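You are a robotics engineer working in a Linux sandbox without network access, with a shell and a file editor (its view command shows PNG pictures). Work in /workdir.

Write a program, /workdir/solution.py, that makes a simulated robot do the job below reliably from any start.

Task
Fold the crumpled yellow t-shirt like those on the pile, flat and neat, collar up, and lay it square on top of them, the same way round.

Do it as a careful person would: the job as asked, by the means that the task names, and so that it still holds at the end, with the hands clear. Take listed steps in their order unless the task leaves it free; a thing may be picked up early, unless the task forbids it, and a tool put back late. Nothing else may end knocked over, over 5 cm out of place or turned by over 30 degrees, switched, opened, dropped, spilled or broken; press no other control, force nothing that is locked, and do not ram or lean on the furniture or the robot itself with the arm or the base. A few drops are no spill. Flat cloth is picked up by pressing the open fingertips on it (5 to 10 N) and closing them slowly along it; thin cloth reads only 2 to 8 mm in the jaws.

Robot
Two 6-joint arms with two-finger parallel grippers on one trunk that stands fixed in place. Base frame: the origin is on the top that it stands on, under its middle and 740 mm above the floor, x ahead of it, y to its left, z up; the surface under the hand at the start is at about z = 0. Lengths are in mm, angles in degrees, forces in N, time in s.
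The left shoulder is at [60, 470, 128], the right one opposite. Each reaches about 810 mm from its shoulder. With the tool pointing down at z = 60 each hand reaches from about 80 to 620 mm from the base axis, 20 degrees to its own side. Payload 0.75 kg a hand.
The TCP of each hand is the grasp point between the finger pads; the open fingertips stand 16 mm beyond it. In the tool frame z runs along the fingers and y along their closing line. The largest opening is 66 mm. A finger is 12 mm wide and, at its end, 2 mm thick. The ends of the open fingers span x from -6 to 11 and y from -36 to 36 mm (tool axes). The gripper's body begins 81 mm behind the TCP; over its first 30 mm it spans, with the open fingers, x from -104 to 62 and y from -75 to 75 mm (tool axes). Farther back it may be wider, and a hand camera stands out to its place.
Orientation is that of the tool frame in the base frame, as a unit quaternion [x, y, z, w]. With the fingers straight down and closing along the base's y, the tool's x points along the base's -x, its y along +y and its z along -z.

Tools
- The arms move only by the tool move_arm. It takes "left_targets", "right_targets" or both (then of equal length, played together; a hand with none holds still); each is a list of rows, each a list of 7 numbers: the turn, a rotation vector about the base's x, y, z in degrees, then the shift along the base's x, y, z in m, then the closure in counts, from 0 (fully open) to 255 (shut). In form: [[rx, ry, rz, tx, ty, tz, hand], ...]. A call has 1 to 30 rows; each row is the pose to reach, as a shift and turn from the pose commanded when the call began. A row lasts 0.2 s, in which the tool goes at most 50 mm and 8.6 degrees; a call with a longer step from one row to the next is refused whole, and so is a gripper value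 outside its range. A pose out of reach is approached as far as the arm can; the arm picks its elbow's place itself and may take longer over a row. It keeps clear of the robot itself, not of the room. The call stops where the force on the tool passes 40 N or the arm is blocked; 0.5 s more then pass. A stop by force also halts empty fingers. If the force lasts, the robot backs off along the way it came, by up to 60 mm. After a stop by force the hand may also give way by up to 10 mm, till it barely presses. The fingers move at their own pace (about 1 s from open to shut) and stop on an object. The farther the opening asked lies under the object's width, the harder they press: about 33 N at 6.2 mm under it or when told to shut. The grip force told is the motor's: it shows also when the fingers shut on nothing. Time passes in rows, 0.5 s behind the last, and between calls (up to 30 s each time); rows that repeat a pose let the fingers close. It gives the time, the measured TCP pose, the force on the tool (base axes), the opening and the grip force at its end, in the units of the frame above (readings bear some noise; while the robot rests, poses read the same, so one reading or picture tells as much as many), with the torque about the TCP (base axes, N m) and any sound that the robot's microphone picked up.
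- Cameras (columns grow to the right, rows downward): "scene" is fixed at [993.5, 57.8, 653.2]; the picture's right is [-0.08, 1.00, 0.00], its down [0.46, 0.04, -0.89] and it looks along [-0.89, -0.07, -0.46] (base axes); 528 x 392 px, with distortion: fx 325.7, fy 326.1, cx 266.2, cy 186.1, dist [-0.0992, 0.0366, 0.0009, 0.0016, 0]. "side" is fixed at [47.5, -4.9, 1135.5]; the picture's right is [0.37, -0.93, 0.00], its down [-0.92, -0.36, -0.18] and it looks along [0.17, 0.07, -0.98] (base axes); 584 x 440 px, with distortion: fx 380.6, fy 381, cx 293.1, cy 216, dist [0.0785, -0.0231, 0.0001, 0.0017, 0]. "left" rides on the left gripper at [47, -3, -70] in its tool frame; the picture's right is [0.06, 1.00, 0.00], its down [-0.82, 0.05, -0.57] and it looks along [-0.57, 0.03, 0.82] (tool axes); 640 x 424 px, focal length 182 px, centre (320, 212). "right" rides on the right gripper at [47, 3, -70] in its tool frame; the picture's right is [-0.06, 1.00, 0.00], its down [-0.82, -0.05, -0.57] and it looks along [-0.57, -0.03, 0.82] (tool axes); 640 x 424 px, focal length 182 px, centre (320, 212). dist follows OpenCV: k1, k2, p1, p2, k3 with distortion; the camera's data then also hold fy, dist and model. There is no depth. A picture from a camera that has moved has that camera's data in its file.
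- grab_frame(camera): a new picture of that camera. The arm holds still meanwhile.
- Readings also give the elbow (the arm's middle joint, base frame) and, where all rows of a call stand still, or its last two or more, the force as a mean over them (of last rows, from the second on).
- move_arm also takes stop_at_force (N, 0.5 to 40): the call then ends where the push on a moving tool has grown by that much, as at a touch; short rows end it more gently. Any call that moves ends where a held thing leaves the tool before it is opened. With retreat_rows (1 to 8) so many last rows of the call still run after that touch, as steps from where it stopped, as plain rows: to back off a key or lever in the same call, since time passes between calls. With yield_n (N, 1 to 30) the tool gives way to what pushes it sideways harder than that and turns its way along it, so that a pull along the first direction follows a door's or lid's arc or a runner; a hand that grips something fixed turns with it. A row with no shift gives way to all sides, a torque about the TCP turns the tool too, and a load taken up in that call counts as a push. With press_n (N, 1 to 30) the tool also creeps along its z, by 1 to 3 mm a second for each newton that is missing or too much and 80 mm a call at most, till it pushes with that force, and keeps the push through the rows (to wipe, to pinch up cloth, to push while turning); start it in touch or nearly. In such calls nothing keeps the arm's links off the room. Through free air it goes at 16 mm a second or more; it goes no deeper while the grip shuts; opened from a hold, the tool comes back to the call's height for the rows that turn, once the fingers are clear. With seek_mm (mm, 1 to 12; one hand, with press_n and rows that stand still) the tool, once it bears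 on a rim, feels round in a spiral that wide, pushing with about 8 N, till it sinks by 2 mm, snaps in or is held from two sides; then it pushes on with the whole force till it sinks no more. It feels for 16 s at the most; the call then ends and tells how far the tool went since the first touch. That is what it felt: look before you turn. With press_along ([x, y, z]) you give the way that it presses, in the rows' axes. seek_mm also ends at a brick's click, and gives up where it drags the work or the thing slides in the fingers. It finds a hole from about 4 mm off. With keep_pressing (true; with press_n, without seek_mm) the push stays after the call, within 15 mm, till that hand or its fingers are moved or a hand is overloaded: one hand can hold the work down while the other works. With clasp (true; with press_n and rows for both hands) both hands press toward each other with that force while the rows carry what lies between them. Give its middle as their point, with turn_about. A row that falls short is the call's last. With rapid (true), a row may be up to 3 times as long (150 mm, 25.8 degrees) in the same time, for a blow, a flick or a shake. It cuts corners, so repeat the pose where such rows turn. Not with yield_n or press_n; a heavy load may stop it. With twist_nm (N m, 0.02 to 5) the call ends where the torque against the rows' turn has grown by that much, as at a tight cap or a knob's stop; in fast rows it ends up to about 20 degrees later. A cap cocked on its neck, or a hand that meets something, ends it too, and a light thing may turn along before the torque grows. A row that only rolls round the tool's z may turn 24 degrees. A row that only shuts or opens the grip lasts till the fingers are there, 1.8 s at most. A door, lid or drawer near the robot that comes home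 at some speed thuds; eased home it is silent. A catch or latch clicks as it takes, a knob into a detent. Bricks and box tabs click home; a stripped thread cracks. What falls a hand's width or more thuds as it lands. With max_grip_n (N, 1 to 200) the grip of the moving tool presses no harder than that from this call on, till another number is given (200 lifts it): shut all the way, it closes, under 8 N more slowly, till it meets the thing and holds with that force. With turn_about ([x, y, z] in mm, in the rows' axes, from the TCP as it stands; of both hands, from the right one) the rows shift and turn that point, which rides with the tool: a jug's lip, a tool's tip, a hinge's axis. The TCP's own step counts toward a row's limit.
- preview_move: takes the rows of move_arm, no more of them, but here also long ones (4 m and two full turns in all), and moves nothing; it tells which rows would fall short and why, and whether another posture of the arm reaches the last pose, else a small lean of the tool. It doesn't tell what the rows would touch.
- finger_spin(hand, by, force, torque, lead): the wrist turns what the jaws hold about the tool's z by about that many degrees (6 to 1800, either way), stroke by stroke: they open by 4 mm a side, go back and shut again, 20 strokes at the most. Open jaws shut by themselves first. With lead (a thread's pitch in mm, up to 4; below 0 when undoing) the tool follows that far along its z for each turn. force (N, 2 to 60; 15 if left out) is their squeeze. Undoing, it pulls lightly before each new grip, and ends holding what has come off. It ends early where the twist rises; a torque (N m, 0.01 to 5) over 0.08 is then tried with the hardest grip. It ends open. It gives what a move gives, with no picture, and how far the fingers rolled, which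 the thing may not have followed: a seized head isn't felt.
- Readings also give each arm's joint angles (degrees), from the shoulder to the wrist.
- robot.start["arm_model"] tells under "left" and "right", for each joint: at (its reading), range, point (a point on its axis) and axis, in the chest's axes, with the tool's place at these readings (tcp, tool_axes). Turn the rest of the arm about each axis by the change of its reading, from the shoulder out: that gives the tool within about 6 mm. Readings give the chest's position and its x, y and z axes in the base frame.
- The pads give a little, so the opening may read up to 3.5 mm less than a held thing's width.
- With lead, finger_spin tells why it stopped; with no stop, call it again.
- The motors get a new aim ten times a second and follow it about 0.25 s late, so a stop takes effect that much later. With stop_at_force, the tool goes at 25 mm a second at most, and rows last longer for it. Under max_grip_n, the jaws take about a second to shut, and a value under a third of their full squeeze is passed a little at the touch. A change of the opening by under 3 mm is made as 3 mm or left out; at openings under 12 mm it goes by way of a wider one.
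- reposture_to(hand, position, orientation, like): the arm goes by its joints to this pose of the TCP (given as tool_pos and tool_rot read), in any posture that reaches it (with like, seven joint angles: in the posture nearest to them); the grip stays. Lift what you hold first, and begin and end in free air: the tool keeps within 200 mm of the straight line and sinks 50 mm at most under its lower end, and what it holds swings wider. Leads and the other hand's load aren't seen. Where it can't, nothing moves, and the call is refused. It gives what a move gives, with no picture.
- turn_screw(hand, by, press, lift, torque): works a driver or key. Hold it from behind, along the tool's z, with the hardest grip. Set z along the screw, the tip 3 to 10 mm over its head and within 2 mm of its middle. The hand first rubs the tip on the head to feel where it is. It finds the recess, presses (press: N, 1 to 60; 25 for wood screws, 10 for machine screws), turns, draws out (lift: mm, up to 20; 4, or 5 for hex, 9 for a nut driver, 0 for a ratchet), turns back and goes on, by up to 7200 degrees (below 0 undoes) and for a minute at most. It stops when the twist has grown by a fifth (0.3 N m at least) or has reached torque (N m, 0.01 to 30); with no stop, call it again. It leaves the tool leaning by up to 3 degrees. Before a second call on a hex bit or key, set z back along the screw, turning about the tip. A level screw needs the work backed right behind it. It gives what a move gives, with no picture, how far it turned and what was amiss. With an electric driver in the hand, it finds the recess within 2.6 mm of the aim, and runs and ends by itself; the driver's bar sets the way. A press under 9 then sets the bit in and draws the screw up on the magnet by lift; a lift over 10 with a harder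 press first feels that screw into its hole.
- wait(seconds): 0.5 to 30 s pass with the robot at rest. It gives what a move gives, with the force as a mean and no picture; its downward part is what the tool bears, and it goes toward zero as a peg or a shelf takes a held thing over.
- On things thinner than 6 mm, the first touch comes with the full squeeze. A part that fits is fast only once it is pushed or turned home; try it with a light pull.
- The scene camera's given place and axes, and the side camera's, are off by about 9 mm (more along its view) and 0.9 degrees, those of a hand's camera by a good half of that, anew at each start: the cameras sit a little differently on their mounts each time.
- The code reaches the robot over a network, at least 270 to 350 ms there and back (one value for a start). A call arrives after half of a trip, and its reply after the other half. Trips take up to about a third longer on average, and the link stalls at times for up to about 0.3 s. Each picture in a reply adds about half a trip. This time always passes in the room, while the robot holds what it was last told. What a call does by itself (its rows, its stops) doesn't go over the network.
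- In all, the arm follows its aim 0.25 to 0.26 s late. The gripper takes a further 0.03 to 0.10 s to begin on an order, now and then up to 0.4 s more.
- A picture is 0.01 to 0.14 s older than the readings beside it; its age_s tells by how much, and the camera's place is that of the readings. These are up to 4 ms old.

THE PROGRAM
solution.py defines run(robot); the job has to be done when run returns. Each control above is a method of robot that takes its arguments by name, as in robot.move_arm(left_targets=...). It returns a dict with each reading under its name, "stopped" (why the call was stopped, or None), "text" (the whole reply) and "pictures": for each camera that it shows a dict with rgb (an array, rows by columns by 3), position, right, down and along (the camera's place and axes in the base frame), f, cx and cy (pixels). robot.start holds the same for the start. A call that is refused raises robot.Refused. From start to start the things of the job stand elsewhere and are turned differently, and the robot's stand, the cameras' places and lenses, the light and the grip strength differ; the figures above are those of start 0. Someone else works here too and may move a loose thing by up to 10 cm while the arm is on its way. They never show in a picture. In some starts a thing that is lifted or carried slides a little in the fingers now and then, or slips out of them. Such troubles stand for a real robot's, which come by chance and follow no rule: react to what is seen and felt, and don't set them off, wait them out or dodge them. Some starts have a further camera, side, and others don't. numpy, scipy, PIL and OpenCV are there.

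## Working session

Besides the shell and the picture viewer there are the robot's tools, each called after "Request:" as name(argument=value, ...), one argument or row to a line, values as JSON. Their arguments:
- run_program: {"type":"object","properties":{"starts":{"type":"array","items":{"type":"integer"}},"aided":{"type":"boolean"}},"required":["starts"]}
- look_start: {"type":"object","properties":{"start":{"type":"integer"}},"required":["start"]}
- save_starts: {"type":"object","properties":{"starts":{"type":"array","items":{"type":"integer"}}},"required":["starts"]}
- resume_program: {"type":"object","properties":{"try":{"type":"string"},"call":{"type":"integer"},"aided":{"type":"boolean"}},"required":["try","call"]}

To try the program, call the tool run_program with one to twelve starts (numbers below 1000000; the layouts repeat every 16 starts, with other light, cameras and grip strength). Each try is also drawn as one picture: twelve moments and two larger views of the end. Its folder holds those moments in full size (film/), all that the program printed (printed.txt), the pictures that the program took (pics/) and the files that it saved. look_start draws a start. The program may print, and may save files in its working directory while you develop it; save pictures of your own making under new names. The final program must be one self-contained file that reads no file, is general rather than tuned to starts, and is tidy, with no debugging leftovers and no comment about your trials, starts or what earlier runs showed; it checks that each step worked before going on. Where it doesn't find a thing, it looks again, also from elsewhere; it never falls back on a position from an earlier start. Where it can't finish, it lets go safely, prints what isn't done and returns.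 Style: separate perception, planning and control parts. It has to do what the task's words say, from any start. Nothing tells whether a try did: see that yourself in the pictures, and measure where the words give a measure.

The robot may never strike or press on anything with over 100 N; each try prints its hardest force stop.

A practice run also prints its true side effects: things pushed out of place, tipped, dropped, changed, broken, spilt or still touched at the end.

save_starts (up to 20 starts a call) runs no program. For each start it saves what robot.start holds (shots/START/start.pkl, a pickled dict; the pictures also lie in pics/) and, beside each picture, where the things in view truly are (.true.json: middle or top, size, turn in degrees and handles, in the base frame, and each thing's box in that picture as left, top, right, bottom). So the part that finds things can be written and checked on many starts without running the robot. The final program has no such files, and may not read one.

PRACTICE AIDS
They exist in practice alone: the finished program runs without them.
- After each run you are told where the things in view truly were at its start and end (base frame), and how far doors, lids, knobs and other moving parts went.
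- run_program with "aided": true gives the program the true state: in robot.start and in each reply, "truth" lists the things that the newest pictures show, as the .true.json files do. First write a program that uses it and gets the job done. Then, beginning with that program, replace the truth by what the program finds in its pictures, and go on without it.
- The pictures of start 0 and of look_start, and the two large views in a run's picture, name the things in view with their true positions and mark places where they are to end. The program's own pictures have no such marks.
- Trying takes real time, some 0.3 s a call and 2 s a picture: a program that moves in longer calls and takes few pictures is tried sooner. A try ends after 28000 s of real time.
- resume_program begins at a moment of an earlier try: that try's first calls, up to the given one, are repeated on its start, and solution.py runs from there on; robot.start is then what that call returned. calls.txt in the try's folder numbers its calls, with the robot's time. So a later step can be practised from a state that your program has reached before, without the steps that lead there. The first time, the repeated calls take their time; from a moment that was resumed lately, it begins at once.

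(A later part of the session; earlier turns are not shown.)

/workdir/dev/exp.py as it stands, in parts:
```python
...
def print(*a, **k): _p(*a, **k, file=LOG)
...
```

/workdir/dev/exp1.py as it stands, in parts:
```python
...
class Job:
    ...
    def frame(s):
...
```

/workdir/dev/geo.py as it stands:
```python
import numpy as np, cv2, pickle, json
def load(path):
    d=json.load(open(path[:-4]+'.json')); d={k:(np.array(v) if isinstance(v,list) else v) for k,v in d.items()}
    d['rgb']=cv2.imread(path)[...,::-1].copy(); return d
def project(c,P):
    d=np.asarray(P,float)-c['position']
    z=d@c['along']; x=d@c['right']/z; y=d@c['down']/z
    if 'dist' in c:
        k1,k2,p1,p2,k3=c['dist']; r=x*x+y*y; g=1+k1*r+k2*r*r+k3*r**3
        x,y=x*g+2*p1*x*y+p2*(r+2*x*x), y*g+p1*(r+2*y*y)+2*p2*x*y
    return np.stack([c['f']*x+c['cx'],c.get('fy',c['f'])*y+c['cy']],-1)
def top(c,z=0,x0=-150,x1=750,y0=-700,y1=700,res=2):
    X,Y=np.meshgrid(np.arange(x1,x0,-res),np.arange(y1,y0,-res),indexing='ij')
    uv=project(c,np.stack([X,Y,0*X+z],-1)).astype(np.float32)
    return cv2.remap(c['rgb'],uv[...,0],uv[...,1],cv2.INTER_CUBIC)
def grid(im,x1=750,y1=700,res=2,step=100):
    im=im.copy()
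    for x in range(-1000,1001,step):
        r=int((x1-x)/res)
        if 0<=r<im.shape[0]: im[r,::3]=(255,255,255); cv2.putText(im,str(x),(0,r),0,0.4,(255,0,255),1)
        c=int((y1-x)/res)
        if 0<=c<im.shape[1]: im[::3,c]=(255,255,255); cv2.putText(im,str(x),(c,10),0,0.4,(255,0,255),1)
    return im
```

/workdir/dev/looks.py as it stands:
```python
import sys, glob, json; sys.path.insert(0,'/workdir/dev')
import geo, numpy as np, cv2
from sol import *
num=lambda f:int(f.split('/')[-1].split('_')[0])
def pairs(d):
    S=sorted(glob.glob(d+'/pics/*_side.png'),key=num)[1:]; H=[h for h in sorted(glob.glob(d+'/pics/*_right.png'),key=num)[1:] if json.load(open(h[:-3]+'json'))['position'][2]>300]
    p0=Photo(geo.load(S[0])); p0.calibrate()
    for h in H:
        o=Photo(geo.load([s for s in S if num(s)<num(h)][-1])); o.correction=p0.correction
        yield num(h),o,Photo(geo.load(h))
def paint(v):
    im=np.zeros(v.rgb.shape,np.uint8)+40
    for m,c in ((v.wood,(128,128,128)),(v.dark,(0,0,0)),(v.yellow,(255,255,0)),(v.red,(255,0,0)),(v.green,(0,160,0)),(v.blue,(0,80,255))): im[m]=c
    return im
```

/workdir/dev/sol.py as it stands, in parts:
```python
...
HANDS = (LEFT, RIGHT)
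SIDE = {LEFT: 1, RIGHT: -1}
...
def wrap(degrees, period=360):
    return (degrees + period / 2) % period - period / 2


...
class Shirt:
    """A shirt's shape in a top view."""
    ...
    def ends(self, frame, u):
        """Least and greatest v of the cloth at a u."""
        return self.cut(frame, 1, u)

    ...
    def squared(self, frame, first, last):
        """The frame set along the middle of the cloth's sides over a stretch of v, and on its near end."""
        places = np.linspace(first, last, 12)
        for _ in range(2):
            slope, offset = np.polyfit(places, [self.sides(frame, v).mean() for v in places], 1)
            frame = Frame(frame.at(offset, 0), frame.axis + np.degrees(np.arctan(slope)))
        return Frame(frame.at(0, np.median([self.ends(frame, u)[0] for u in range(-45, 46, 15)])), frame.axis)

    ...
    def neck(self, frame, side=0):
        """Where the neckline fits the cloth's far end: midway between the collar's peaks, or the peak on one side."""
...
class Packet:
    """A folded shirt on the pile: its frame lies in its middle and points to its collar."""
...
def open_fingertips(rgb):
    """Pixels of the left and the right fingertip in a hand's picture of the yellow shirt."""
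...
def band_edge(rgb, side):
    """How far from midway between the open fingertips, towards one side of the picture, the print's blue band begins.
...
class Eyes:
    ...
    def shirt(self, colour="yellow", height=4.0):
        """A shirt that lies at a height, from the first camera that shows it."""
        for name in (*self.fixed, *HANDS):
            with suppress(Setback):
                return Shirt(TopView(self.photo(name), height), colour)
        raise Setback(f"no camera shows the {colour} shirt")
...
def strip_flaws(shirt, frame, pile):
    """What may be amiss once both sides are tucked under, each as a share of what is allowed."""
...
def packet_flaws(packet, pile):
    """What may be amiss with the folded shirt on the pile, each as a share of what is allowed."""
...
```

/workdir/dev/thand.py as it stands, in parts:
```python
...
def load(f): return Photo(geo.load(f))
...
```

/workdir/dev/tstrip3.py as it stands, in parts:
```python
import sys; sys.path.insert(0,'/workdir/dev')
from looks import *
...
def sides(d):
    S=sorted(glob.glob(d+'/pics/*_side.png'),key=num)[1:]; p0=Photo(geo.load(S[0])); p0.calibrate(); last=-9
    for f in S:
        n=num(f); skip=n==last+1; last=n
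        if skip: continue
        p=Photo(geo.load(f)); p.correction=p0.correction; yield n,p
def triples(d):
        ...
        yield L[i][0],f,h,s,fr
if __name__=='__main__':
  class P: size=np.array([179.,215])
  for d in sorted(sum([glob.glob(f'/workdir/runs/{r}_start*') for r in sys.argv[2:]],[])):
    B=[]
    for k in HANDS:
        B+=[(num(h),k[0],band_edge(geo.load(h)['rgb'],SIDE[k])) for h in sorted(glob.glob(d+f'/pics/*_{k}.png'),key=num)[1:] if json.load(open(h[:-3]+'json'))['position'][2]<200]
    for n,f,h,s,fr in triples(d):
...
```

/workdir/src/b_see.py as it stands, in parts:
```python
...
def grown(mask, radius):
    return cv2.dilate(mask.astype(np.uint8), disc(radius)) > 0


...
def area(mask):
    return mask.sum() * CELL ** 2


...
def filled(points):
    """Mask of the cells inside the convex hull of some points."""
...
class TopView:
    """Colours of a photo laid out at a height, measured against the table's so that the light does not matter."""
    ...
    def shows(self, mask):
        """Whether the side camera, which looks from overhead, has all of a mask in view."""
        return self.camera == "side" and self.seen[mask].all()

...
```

View /workdir/view/a.png

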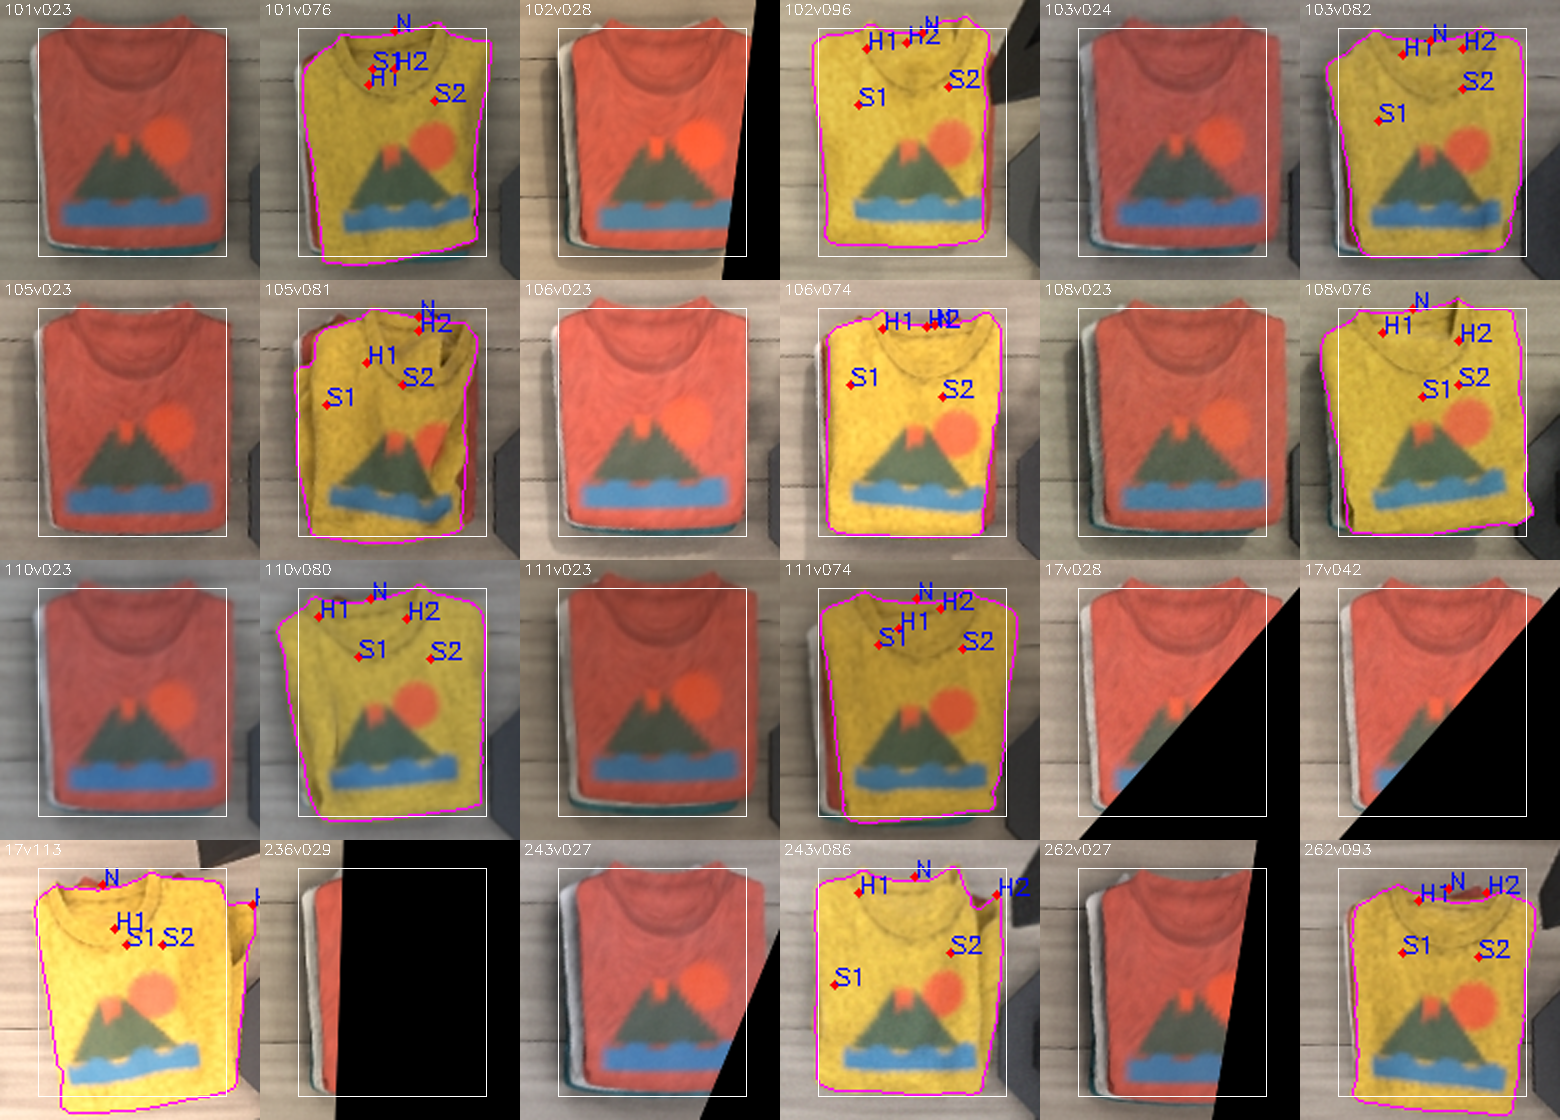

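```bash
cd /workdir; cat > dev/tall.py <<'E'
import sys, pickle; sys.path.insert(0,'/workdir/dev')
from tstrip3 import *
from multiprocessing import Pool
BOX=filled([(40,-330),(40,-170),(230,-330),(230,-170)])
def one(d):
    out=[]; L=list(sides(d)); pile=None
    try: pile=Packet(Shirt(TopView(L[0][1],54.),'red'),64)
    except Setback: return out
    if not pile.shirt.view.shows(grown(pile.shirt.mask,4)): return out
    B=sorted((num(h),k,h) for k in HANDS for h in sorted(glob.glob(d+f'/pics/*_{k}.png'),key=num)[1:] if json.load(open(h[:-3]+'json'))['position'][2]<200)
    for n,f,h,s,fr in triples(d):
        r=dict(run=d.split('/')[-1].replace('_start',':'),n=n)
        try: q=s.squared(fr,40,370); r.update(wh=np.ptp(s.sides(q,40)),wm=np.ptp(s.sides(q,200)),ws=np.ptp(s.sides(q,350)),nk=s.neck(q)[0],sf=max(strip_flaws(s,q,pile).values()),ax=q.axis)
        except Setback: continue
        lay=0
        for m,p in L:
            if not n<m<n+48: continue
            v=TopView(p,74.)
            if area(v.yellow&BOX)<6000:
                if m>n+6: break
                continue
            if area(v.dark&BOX)>2500: lay+=1; continue
            E=[band_edge(geo.load(h)['rgb'],SIDE[k]) for j,k,h in B if n<j<m]
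            try:
                k=Packet(Shirt(v,'yellow'),84); sh=k.shirt; pf=pile.frame; mid=sh.sides(pf,-80).mean(); us=np.arange(-55,56,10.); e=np.array([sh.ends(pf,mid+u)[0] for u in us])
                r.update(lay=lay,W=k.size[0],L=k.size[1],fill=100*k.fill,pc=np.ptp(sh.sides(pf,-80)),pm=np.ptp(sh.sides(pf,0)),ps=np.ptp(sh.sides(pf,60)),uc=mid,us=sh.sides(pf,60).mean(),near=e.mean()+pile.size[1]/2,slant=np.degrees(np.polyfit(us,e,1)[0]),turn=wrap(k.frame.axis-pf.axis),d1=E[0]-E[1] if len(E)>1 and None not in E[:2] else np.nan)
                fl=list(packet_flaws(k,pile).values()); r.update(pn=sh.neck(k.frame)[0],worst=max(fl),which=int(np.argmax(fl)))
            except Setback as e: r.update(worst=3.,which=9)
            r['pic']=(d,m); break
        out.append(r)
    return out
if __name__=='__main__':
    R=sum(Pool(2).map(one,sorted(sum([glob.glob(f'/workdir/runs/{r}_start*') for r in sys.argv[1:]],[]))),[])
    pickle.dump(R,open('/tmp/all.pkl','wb')); K='n wh wm ws nk sf ax lay W L fill pc pm ps uc us near slant turn d1 pn worst which'.split(); print(' '*8,*['%5s'%k for k in K])
    for r in R:
        if 'worst' in r: print('%8s'%r['run'],*['    -' if k not in r else ('%5.2f' if k in('sf','worst') else '%5.0f')%r[k] for k in K])
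E
time python3 dev/tall.py 020 021 022 028
```

```text
             n    wh    wm    ws    nk    sf    ax   lay     W     L  fill    pc    pm    ps    uc    us  near slant  turn    d1    pn worst which
  020:16    54   156   155   159     2  0.52    16     1   182   221    91   158   174   186    -2    -3    -4    -3    -1     5     0  0.69     5
  020:19    53   150   151   153   -14  1.07    15     3   200   225    86   160   178   202     1     3     3    -1     1    -9   -26  1.53     7
  020:20    53   166   158   158    -8  0.64    14     1   182   224    90   164   172   184    -3   -16   -10     3    -6    -2    -4  0.94     1
  020:21    64   168   164   172    16  1.07    10     1   197   229    91   184   188   198   -13    -1    -9   -11     5    -1    10  0.65     1
  020:22    53   159   158   156   -12  0.93    16     1   189   226    92   167   186   194     5    -9    -2     5    -7    -7   -10  0.97     1
  020:24    61   160   153   155   -10  0.79    14     1   189   222    91   168   184   188    -7    -4    -4    -3     1    -1    -4  0.60     1
  020:25    53   158   156   162   -10  0.79    15     2   193   227    85   150   182   196     1     3    -2     8     1    13   -14  1.13     4
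  020:26    53   156   155   164    -2  0.49    16     1   194   220    87   159   182   194     1     1    -8     8    -0     7   -12  0.96     4
  020:27    71   151   158   161     8  0.77    10     2   194   228    90   166   188   194     2    -1   -16    -3    -1     7    14  0.82     7
  020:29    69   160   157   166     2  0.37    16     1   204   221    87   166   192   204    -4     1    -5     4     3     2    -8  0.88     4
  021:16   108   148   144   155     4  0.87    11     2   198   225    86   153   176   198    -3    -1    -3    -1     2     3     2  1.06     4
  021:19   149   154   148   144    -6  1.30    12     1   173   229    89   148   166   170     1    -7    -3    -3    -4   -11    -2  0.90     0
  021:20   107   160   159   161    -2  0.31    13     1   182   226    92   164   174   184     1    -0    -8     1    -1     0    -4  0.48     1
  021:21   152   158   146   148     4  0.98     8     2   168   221    93   154   162   170    -2     3     8     1     2     7     4  1.15     0
  021:22   108   159   158   155    -4  0.51    18     1   181   222    93   164   180   182     1   -11    -6     6    -7    -6   -10  0.94     3
  021:25    53   152   153   165     4  0.64    15     1   180   228    91   160   172   182     7    -2    -3     6    -3     4    -6  0.79     1
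  021:25   132   155   152   156    -8  0.64    15     2   176   223    91   154   162   177     6    -1    -4     1    -3     3   -10  0.90     1
  021:26    53   159   160   163     0  0.50    15     3   206   237    88   178   196   210     9     3   -16     1    -2     7     -  3.00     9
  021:26   162   150   153   158    -8  0.76    18     1   187   225    87   155   170   190    10   -11     0    14    -9     6    -8  1.20     3
  021:27    53   162   161   153     2  0.71    13     1   204   226    86   164   180   202    -1    -3    -8     1    -2     6     2  0.95     4
  021:29    52   149   148   149     2  0.92    14     1   178   224    92   163   168   178    -5    -6    -3    -2    -0    -6     0  0.75     1
  021:29   167   170   163   160     4  0.51    12     1   214   223    88   170   196   214    -8    -0     1    -6     4   -13   -14  1.41     0
 022:100    54   163   160   159    -6  0.50    16     3   186   228    89   160   174   186     6     4    -9     1    -0    -4   -10  0.79     1
 022:101   103   168   156   162     6  0.67    12     2   196   230    87   164   180   198    -4     9    -1    -0     6     6     0  0.87     1
 022:101   298   163   159   164    10  0.67     7     1   200   241    89   176   200   186    -2    -3   -10    -8     0     3   -18  1.06     7
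 022:103    52   156   150   148    -2  0.99    15     2   182   221    88   153   171   184    14     6     5     6    -3    11    -8  1.36     1
 022:104   110   160   160   162   -10  0.79    15     1   200   227    88   169   184   202     2     6     1     1     2     4   -10  0.93     1
 022:105   189   162   164   163   -10  0.79    15     2   191   225    87   164   184   173    -3   -18   -33     5    -3     9     -  3.00     9
 022:105   275   161   159   157    -8  0.64    14     2   176   220    91   162   176   150     0    -5   -41     3     1     6   -12  2.23     1
 022:105   381   162   164   166    -2  0.41    10     1   217   226    83   186   216    12    -8    18   -61     3     1     3     -  3.00     9
 022:106    52   162   162   164    -8  0.64    16     3   199   229    90   172   188   202    12     2    -1     6    -3     2    -6  0.77     1
 022:107    68   160   153   166     8  0.82    14     1   190   227    89   160   176   192     3    -1    -5     4    -1    11     4  0.63     1
 022:108    53   159   154   151    -4  0.84    15     1   184   219    91   164   174   186    -2    13    -2    -7     6   -14    -4  0.88     1
 022:108   142   151   152   156    -4  0.78    10     3   228   250    83   200   228   224     5     8   -17   -18    -2   -10     -  3.00     9
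 022:108   244   160   150   161    -6  0.66    12     1   197   223    88   166   184   200    -3     4    -5    -8     3   -16   -18  1.06     7
 022:108   361   161   156   155   -14  1.07    14     1   204   229    84   158   198   200    11     8    -8   -11     1   -14     -  3.00     9
 022:108   452   165   165   165    -2  0.39    13     2   201   230    86   152   198   200     6     2    -0   -10     1   -19    -2  1.64     6
 022:109   116   159   157   159    -4  0.41    12     1   188   224    90   166   174   190    -8     4     6    -7     3    -5    -2  0.69     1
 022:110    80   150   144   149    -4  0.97    14     3   172   220    90   148   166   171     5    -4    11    -2    -6   nan   -10  1.32     5
 022:110   189   168   167   172     6  0.58    12     1   188   224    92   176   188   190     7     2    -5    -3    -1   nan     6  0.36     1
 022:110   279   167   164   165    -2  0.34    13     1   182   235    92   174   180   190    20   -12    -8     4   -13   nan    -8  1.68     3
 022:110   414   189   193   198     8  2.29    12     2   226   222    92   208   227   222    -5     2    -1    -6     4   nan     4  2.10     0
 022:111    52   150   152   158     8  0.70    15     3   206   219    85   152   184   208     1    -0    11     4     1    -0     8  1.18     4
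 022:111   244   155   155   159     0  0.43    17     3   200   226    88   162   184   202    -4    -1     2    -3     2    -4     4  0.75     4
 028:101    74   149   151   154     8  0.90    10     1   188   237    85   158   170   188    -3    -4    -7    -9    -0     7     2  1.06     4
 028:103    73   162   157   160     0  0.44    13     2   195   225    88   162   180   196     5     6    -6    -2     2     8    -4  0.84     4
 028:105    73   159   154   154   -10  0.79    20     2   178   232    89   159   170   173    11     2   -10     1    -3     8     -  3.00     9
 028:106    71   155   146   155   -10  0.79    10     1   174   227    92   160   172   174     8    -4    -7     3    -5    -1   -12  0.88     1
 028:108    75   179   174   165    -2  0.99    17     1   199   229    93   184   194   204    -2     9    -1    -4     5     3    10  1.07     1
 028:110    79   170   173   172    12  0.79    12     1   204   227    90   176   194   206     1     8    -8    -5     3   nan    14  1.18     1
 028:111    72   151   151   161     0  0.65    18     1   194   228    87   160   176   196    -5    -8    -7    -5    -1    -9     2  0.94     4
real	1m40.576s
user	2m47.643s
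sys	0m5.736s
```

```bash
cd /workdir; python3 - <<'E'
import pickle, numpy as np
np.set_printoptions(precision=2,suppress=True,linewidth=200)
R=[r for r in pickle.load(open('/tmp/all.pkl','rb')) if 'pn' in r and not r['run'].startswith('022:105')]
g=lambda k:np.array([r[k] for r in R],float)
print(len(R))
for y in ('fill','W','pc','ps'):
    X=np.c_[np.ones(len(R)),g('wh')-160,g('ws')-160,g('lay')-1,abs(g('slant'))]; b,*_=np.linalg.lstsq(X,g(y),rcond=None); e=g(y)-X@b
    print(y,'sd %.1f'%g(y).std(),'coef [1,wh,ws,lay,|slant|]',b,'se',np.sqrt(np.diag(np.linalg.inv(X.T@X)))*e.std(),'res %.1f'%e.std())
for k in 'wh wm ws nk pn uc us near slant turn L'.split(): print(k,'%.1f ± %.1f'%(g(k).mean(),g(k).std()))
print('pn~nk',np.polyfit(g('nk'),g('pn'),1),np.corrcoef(g('nk'),g('pn'))[0,1])
A=[r for r in pickle.load(open('/tmp/all.pkl','rb')) if 'worst' in r and not r['run'].startswith('022:105')]
for l in (1,2,3): w=np.array([r['worst'] for r in A if r['lay']==l]); print('lay',l,len(w),(w<=1).mean(),(w<=1.25).mean())
for lo,hi in ((0,.6),(.6,.8),(.8,1),(1,9)): w=np.array([r['worst'] for r in A if lo<r['sf']<=hi]); print('sf',lo,hi,len(w),(w<=1).mean(),(w<=1.25).mean())
S=[r for r in pickle.load(open('/tmp/all.pkl','rb')) if 'wh' in r]; print(len(S),[ (k,round(np.mean([r[k] for r in S]),1),round(np.std([r[k] for r in S]),1)) for k in ('wh','wm','ws','nk')], np.mean([r['sf']<=1 for r in S]))
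print([(r['run'],int(r['wh']),int(r['ws']),int(r['nk']),round(r['sf'],2)) for r in S if r['sf']>1])
E
```

```text
44
fill sd 2.4 coef [1,wh,ws,lay,|slant|] [90.83  0.12 -0.02 -1.06 -0.22] se [0.67 0.06 0.05 0.45 0.11] res 2.0
W sd 11.5 coef [1,wh,ws,lay,|slant|] [187.77   0.18   0.73   3.64   0.41] se [2.79 0.23 0.23 1.87 0.46] res 8.5
pc sd 10.8 coef [1,wh,ws,lay,|slant|] [166.47   0.62   0.58  -2.2   -0.24] se [1.77 0.15 0.14 1.19 0.29] res 5.4
ps sd 11.4 coef [1,wh,ws,lay,|slant|] [189.33   0.19   0.71   3.42   0.31] se [2.78 0.23 0.23 1.87 0.45] res 8.4
wh 159.6 ± 8.1
wm 156.9 ± 8.6
ws 160.0 ± 8.5
nk -0.7 ± 7.0
pn -3.6 ± 8.6
uc 0.9 ± 6.1
us -0.6 ± 6.0
near -3.1 ± 5.4
slant -0.6 ± 5.4
turn -0.4 ± 3.9
L 225.8 ± 4.5
pn~nk [ 0.8  -3.05] 0.6478331668749645
lay 1 29 0.6896551724137931 0.896551724137931
lay 2 11 0.36363636363636365 0.6363636363636364
lay 3 8 0.375 0.5
sf 0 0.6 14 0.7142857142857143 0.7142857142857143
sf 0.6 0.8 19 0.5789473684210527 0.8947368421052632
sf 0.8 1 10 0.4 0.8
sf 1 9 5 0.4 0.4
69 [('wh', np.float64(159.2), np.float64(8.9)), ('wm', np.float64(158.0), np.float64(9.4)), ('ws', np.float64(160.7), np.float64(10.7)), ('nk', np.float64(-0.9), np.float64(6.7))] 0.782608695652174
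[('020:19', 150, 152, -14, np.float64(1.07)), ('020:21', 168, 171, 16, np.float64(1.07)), ('020:23', 148, 147, 0, np.float64(1.08)), ('021:19', 161, 143, -2, np.float64(1.29)), ('021:19', 154, 144, -6, np.float64(1.3)), ('021:23', 149, 152, 6, np.float64(1.09)), ('022:101', 174, 181, 4, np.float64(1.08)), ('022:105', 165, 180, -2, np.float64(1.17)), ('022:105', 170, 180, 2, np.float64(1.23)), ('022:108', 136, 153, -4, np.float64(1.63)), ('022:108', 161, 154, -14, np.float64(1.07)), ('022:110', 181, 203, 6, np.float64(2.69)), ('022:110', 189, 197, 8, np.float64(2.29)), ('022:111', 139, 150, 4, np.float64(1.34)), ('022:111', 158, 156, 6, np.float64(1.29))]
```

```bash
cd /workdir; rm -f view/*.png; python3 - <<'E'
import sys; sys.path.insert(0,'dev')
from looks import *
ims=[]
for r in ('022_start108','028_start108','028_start106','028_start110','028_start101'):
    d='runs/'+r; B=sorted((num(h),k,h) for k in HANDS for h in sorted(glob.glob(d+f'/pics/*_{k}.png'),key=num)[1:] if json.load(open(h[:-3]+'json'))['position'][2]<200)[:4]
    for n,k,h in B:
        rgb=geo.load(h)['rgb']; e=band_edge(rgb,SIDE[k]); t=open_fingertips(rgb); im=rgb.copy()
        if t is not None:
            for p in t: cv2.circle(im,tuple(int(v) for v in p),2,(0,255,0),-1)
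            if e is not None: p=t.mean(0)+SIDE[k]*e*(t[1]-t[0])/68; cv2.circle(im,tuple(int(v) for v in p),2,(255,0,255),-1)
        im=cv2.resize(im[110:260,190:450],None,fx=1.45,fy=1.45); cv2.putText(im,f'{r} {k} {e and round(e)}',(3,14),0,.5,(255,255,255)); ims.append(im)
cv2.imwrite('view/a.png',np.vstack([np.hstack(ims[i:i+4]) for i in range(0,len(ims),4)])[...,::-1])
E
```

```text
(no output)
```

View /workdir/view/a.png

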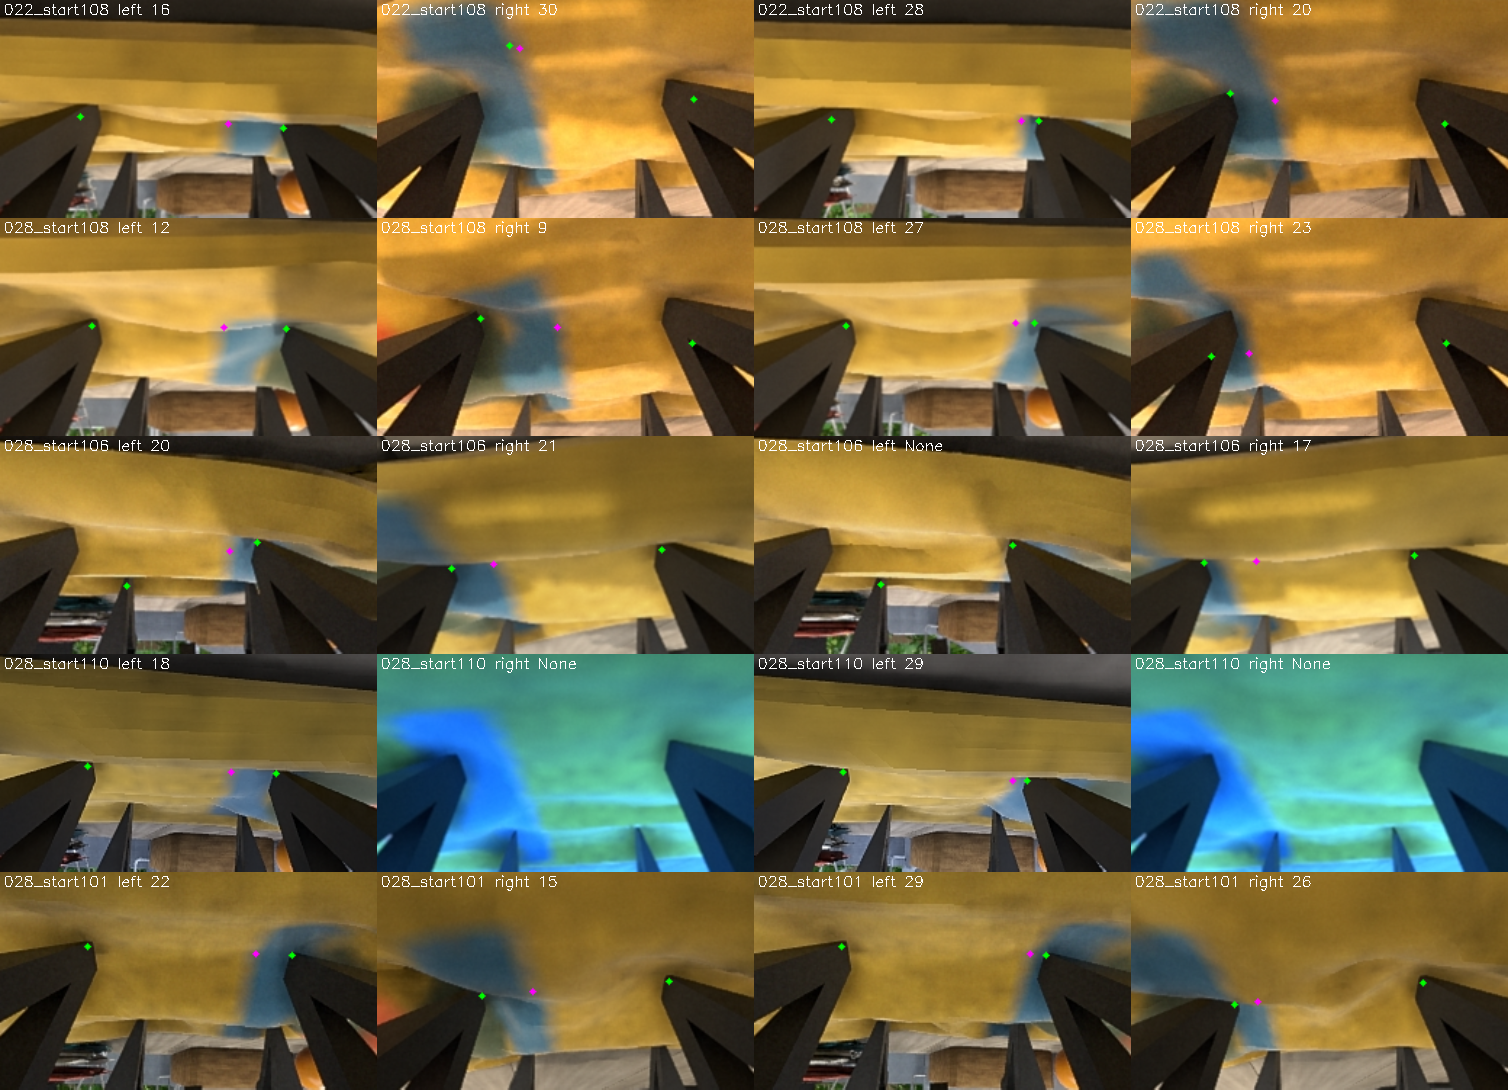

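```bash
cd /workdir; wc -l src/*.py; cat src/a_head.py src/b_see.py
```

```text
   64 src/a_head.py
  200 src/b_see.py
  272 src/c_shape.py
  124 src/d_arm.py
  262 src/e_plan.py
  192 src/f_ctl.py
  233 src/g_job.py
 1347 total
"""Folds the crumpled yellow t-shirt and lays it on the pile of folded ones.

The shirt is hung from a corner, opened out between the two hands and draped flat by its hem. Its
sides are tucked under, and the strip is lifted at its middle and laid, doubled, on the pile.
Every stage is checked in a picture, and a shirt that comes out badly is spread and folded anew.

Lengths are in mm and angles in degrees, in the robot's base frame.
"""

from collections import namedtuple
from contextlib import suppress
from functools import partial
from itertools import permutations, zip_longest

import cv2
import numpy as np
from scipy import ndimage
from scipy.optimize import least_squares
from scipy.spatial.distance import cdist
from scipy.spatial.transform import Rotation

LEFT, RIGHT = "left", "right"
HANDS = (LEFT, RIGHT)
SIDE = {LEFT: 1, RIGHT: -1}


class Setback(Exception):
    """A step did not go as planned."""


def unit(degrees):
    return np.array([np.cos(np.radians(degrees)), np.sin(np.radians(degrees))])


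def heading(vector):
    return float(np.degrees(np.arctan2(vector[1], vector[0])))


def wrap(degrees, period=360):
    return (degrees + period / 2) % period - period / 2


def length(vectors):
    return np.linalg.norm(vectors, axis=-1)


class Frame:
    """A place on the table: v runs along the heading axis, u to the left of it."""

    def __init__(self, origin, axis):
        self.origin, self.axis = np.asarray(origin, float), axis
        self.basis = np.array([unit(axis + 90), unit(axis)])

    def at(self, u, v):
        return self.origin + np.stack(np.broadcast_arrays(u, v), axis=-1) @ self.basis

    def local(self, points):
        return (points - self.origin) @ self.basis.T

    def side(self, hand):
        """Sign of u on a hand's side."""
        return np.sign(self.basis[0, 1]) * SIDE[hand]


# ======================================================================================
# Perception: the table as seen from above
# ======================================================================================

CELL = 2.0
GRID_ORIGIN, GRID_SHAPE = np.array([-100.0, -620.0]), (380, 650)
GRID = GRID_ORIGIN + CELL * np.stack(np.indices(GRID_SHAPE), axis=-1)
BASE_PLATES, PLATE_RADIUS = np.array([[60.0, 470], [60.0, -470]]), 103.0


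def disc(radius):
    cells = int(round(radius / CELL))
    return (np.hypot(*np.ogrid[-cells:cells + 1, -cells:cells + 1]) <= cells + 0.3).astype(np.uint8)


def grown(mask, radius):
    return cv2.dilate(mask.astype(np.uint8), disc(radius)) > 0


def shrunk(mask, radius):
    return cv2.erode(mask.astype(np.uint8), disc(radius)) > 0


def area(mask):
    return mask.sum() * CELL ** 2


def distances(mask):
    """How far each cell is from a mask."""
    return CELL * ndimage.distance_transform_edt(~mask)


def largest(mask):
    labels, _ = ndimage.label(mask)
    return labels == 1 + np.argmax(np.bincount(labels.ravel(), minlength=2)[1:])


def filled(points):
    """Mask of the cells inside the convex hull of some points."""
    mask = np.zeros(GRID_SHAPE, np.uint8)
    if len(points):
        cells = np.round((np.asarray(points) - GRID_ORIGIN) / CELL).astype(np.int32)
        cv2.fillConvexPoly(mask, cv2.convexHull(cells[:, ::-1].copy()), 1)
    return mask > 0


def sample(image, points):
    """Values of a top view at points of the table."""
    cells = (np.asarray(points)[..., :2] - GRID_ORIGIN) / CELL
    return ndimage.map_coordinates(image, np.moveaxis(cells, -1, 0), output=float, order=1, mode="nearest")


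def outline(mask):
    """Evenly spaced points round a mask."""
    contours, _ = cv2.findContours(mask.astype(np.uint8), cv2.RETR_EXTERNAL, cv2.CHAIN_APPROX_NONE)
    points = GRID_ORIGIN + CELL * max(contours, key=len)[:, 0, ::-1]
    points = ndimage.gaussian_filter1d(points, 1.0, axis=0, mode="wrap")
    closed = np.r_[points, points[:1]]
    along = np.r_[0, np.cumsum(length(np.diff(closed, axis=0)))]
    return np.transpose([np.interp(np.arange(0, along[-1], CELL), along, column) for column in closed.T])


class Photo:
    """A picture, with a correction (turn, shift) of its camera's stated mounting."""

    def __init__(self, picture, camera="side"):
        self.data, self.camera = picture, camera
        self.correction = np.zeros(6)

    def position(self):
        return np.asarray(self.data["position"]) + self.correction[3:]

    def project(self, points, correction):
        data = self.data
        axes = Rotation.from_rotvec(correction[:3], degrees=True).apply([data["right"], data["down"], data["along"]])
        seen = (points - np.asarray(data["position"]) - correction[3:]) @ axes.T
        x, y = np.moveaxis(seen[..., :2] / np.maximum(seen[..., 2:], 1.0), -1, 0)
        k1, k2, p1, p2, k3 = data.get("dist", np.zeros(5))
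        r2 = np.minimum(x * x + y * y, 1.5)
        gain = 1 + r2 * (k1 + r2 * (k2 + r2 * k3))
        x, y = x * gain + 2 * p1 * x * y + p2 * (r2 + 2 * x * x), y * gain + p1 * (r2 + 2 * y * y) + 2 * p2 * x * y
        return np.stack([data["cx"] + data["f"] * x, data["cy"] + data.get("fy", data["f"]) * y], axis=-1)

    def laid_out(self, height):
        """The picture laid out on a level plane; black where the camera does not look."""
        pixels = self.project(np.dstack([GRID, np.full(GRID_SHAPE, height)]), self.correction).astype(np.float32)
        return cv2.remap(self.data["rgb"], pixels[..., 0], pixels[..., 1], cv2.INTER_LINEAR).astype(np.float32)

    def calibrate(self):
        """Corrects a fixed camera's mounting until the arms' octagonal base plates appear where they are."""
        marks = np.array([[*centre + (50, -50 * np.sign(centre[1])), 4.0] for centre in BASE_PLATES])
        for reach, step in ((40, 2.0), (5, 0.5)):
            brightness = self.laid_out(4.0).mean(axis=2)
            shifts = [plate_shift(brightness, centre, reach, step) for centre in BASE_PLATES]
            found = [index for index, shift in enumerate(shifts) if shift is not None]
            if not found:
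                return
            pixels = self.project(np.array([marks[index] + (*shifts[index], 0) for index in found]), self.correction)
            self.correction = least_squares(
                lambda trial: np.r_[3 * (self.project(marks[found], trial) - pixels).ravel(),
                                    trial / (0.55, 0.55, 0.55, 5, 5, 9)], self.correction).x


def plate_shift(brightness, centre, reach, step):
    """How far from its place a dark base plate appears, or None if too little of it shows."""
    sides = np.array([unit(-np.sign(centre[1]) * angle) for angle in (0, 45, 90, 135)])
    normals = np.repeat(sides, 12, axis=0)
    offsets = np.tile(np.linspace(-33, 33, 12), len(sides))[:, None]
    edge = centre + PLATE_RADIUS * normals + offsets * (normals[:, ::-1] * (1, -1))
    span = np.arange(-reach, reach + step, step)
    shifts = np.stack(np.meshgrid(span, span), axis=-1).reshape(-1, 1, 2)
    outer, inner = (sample(brightness, edge + shifts + gap * normals) for gap in (2.5, -2.5))
    contrast = np.clip((outer - inner) / (outer + inner + 1), -0.1, 0.6) * (inner > 12)
    best = np.argmax(contrast.sum(axis=1))
    clear_sides = (contrast[best].reshape(len(sides), -1) > 0.1).sum(axis=1) >= 4
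    return shifts[best, 0] if clear_sides.sum() >= 2 else None


class TopView:
    """Colours of a photo laid out at a height, measured against the table's so that the light does not matter."""

    TABLE_MIDDLE = filled([(180, -140), (610, -140), (610, 520), (180, 520)])

    def __init__(self, photo, height):
        self.camera, self.height, self.rgb = photo.camera, height, photo.laid_out(height)
        self.seen = shrunk(self.rgb.sum(axis=2) > 0, 4)
        logs = np.log(cv2.GaussianBlur(self.rgb, (0, 0), 0.7) + 4)
        features = np.dstack([logs[..., 0] - logs[..., 1], logs[..., 2] - logs[..., 1], logs[..., 1]])
        table = features[self.seen & self.TABLE_MIDDLE]
        if not len(table):
            raise Setback("the table is not in view")
        table = table[(table[:, 1] > np.percentile(table[:, 1], 75) - 0.3)
                      & (table[:, 2] > np.percentile(table[:, 2], 75) - 0.6)]
        red, blue, self.light = np.moveaxis(features - np.median(table, axis=0), -1, 0)
        seed = self.seen & (blue < -0.5) & (red < -0.26 * blue) & (red > -0.15)
        self.yellow = self.seen & grown(shrunk(seed, 2), 6) & (blue < -0.33) & (red < 0.06 - 0.3 * blue)
        self.wood = self.seen & (np.abs(red) < 0.08) & (np.abs(blue) < 0.13)
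        self.red = self.seen & (red > 0.3) & (red > -0.7 * blue)
        self.blue = self.seen & (red < -0.22) & (blue > 0.05) & (self.light > -0.5)
        self.green = self.seen & (red < -0.08) & (blue < 0.02) & (self.light < -0.25)
        self.dark = self.seen & (self.light < -0.4) & (blue > 0.0) & (red < 0.1) & ~self.blue

    def shows(self, mask):
        """Whether the side camera, which looks from overhead, has all of a mask in view."""
        return self.camera == "side" and self.seen[mask].all()

    def fill_in(self, other):
        """Takes from another view what this one does not show."""
        unseen = ~self.seen
        for layer in ("seen", "light", "yellow", "wood", "red", "blue", "green", "dark"):
            getattr(self, layer)[unseen] = getattr(other, layer)[unseen]

    def fabric(self, colour):
        """The plain fabric of the largest shirt of a colour, on both sides of its print."""
        plain = getattr(self, colour)
        core = shrunk(plain, 2)
        return plain & largest(grown(core | shrunk(self.blue, 2) & grown(core, 12), 12))

    def garment(self, colour):
        """That shirt with its print."""
        fabric = self.fabric(colour)
        cool = shrunk(self.blue | self.green, 2) & filled(GRID[fabric])
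        printed = grown(cool | shrunk(self.red, 2) & grown(cool, 50), 10) & shrunk(filled(GRID[fabric]), 2)
        return largest(ndimage.binary_fill_holes(shrunk(grown(fabric | printed, 2), 2)))


class Room:
    """What the hands must keep off: the wall behind the table and the things that stand on the table."""

    WALL_HEIGHT, THING_HEIGHT = 240.0, 100.0

    def __init__(self, view=None):
        self.obstacles = []
        if view is None:
            return
        x = GRID[..., 0]
        table = filled(GRID[largest(shrunk(view.wood & (view.light > -0.7), 6))])
        shades = np.median(view.light[:, table.any(axis=0)], axis=1)
        wall = x[np.argmin(np.gradient(shades) * (x[:, 0] > x[table].max() - 50)), 0]
        if view.seen[table.any(axis=0) & (x == wall + 6)].mean() < 0.55:
            wall = np.inf  # that is the picture's edge
        things = table & ~view.wood & ~view.dark & ~grown(view.garment("yellow"), 14) & ~grown(view.garment("red"), 30)
        things = grown(shrunk(things & (x > PLATE_RADIUS + BASE_PLATES[0, 0]), 16), 16)
        self.obstacles = [(distances(mask), height)
                          for mask, height in ((x > wall, self.WALL_HEIGHT), (things, self.THING_HEIGHT)) if mask.any()]

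    def with_pile(self, pile):
        """The room with the pile as a further obstacle, but for its soft top."""
        room = Room()
        room.obstacles = [*self.obstacles, (distances(pile.shirt.mask), pile.top - 10)]
        return room

    def distance(self, points):
        """How far points are from the nearest obstacle."""
        nearest = np.full(points.shape[:-1], np.inf)
        for aside, height in self.obstacles:
            nearest = np.minimum(nearest, np.hypot(sample(aside, points), np.maximum(points[..., 2] - height, 0)))
        return nearest
```

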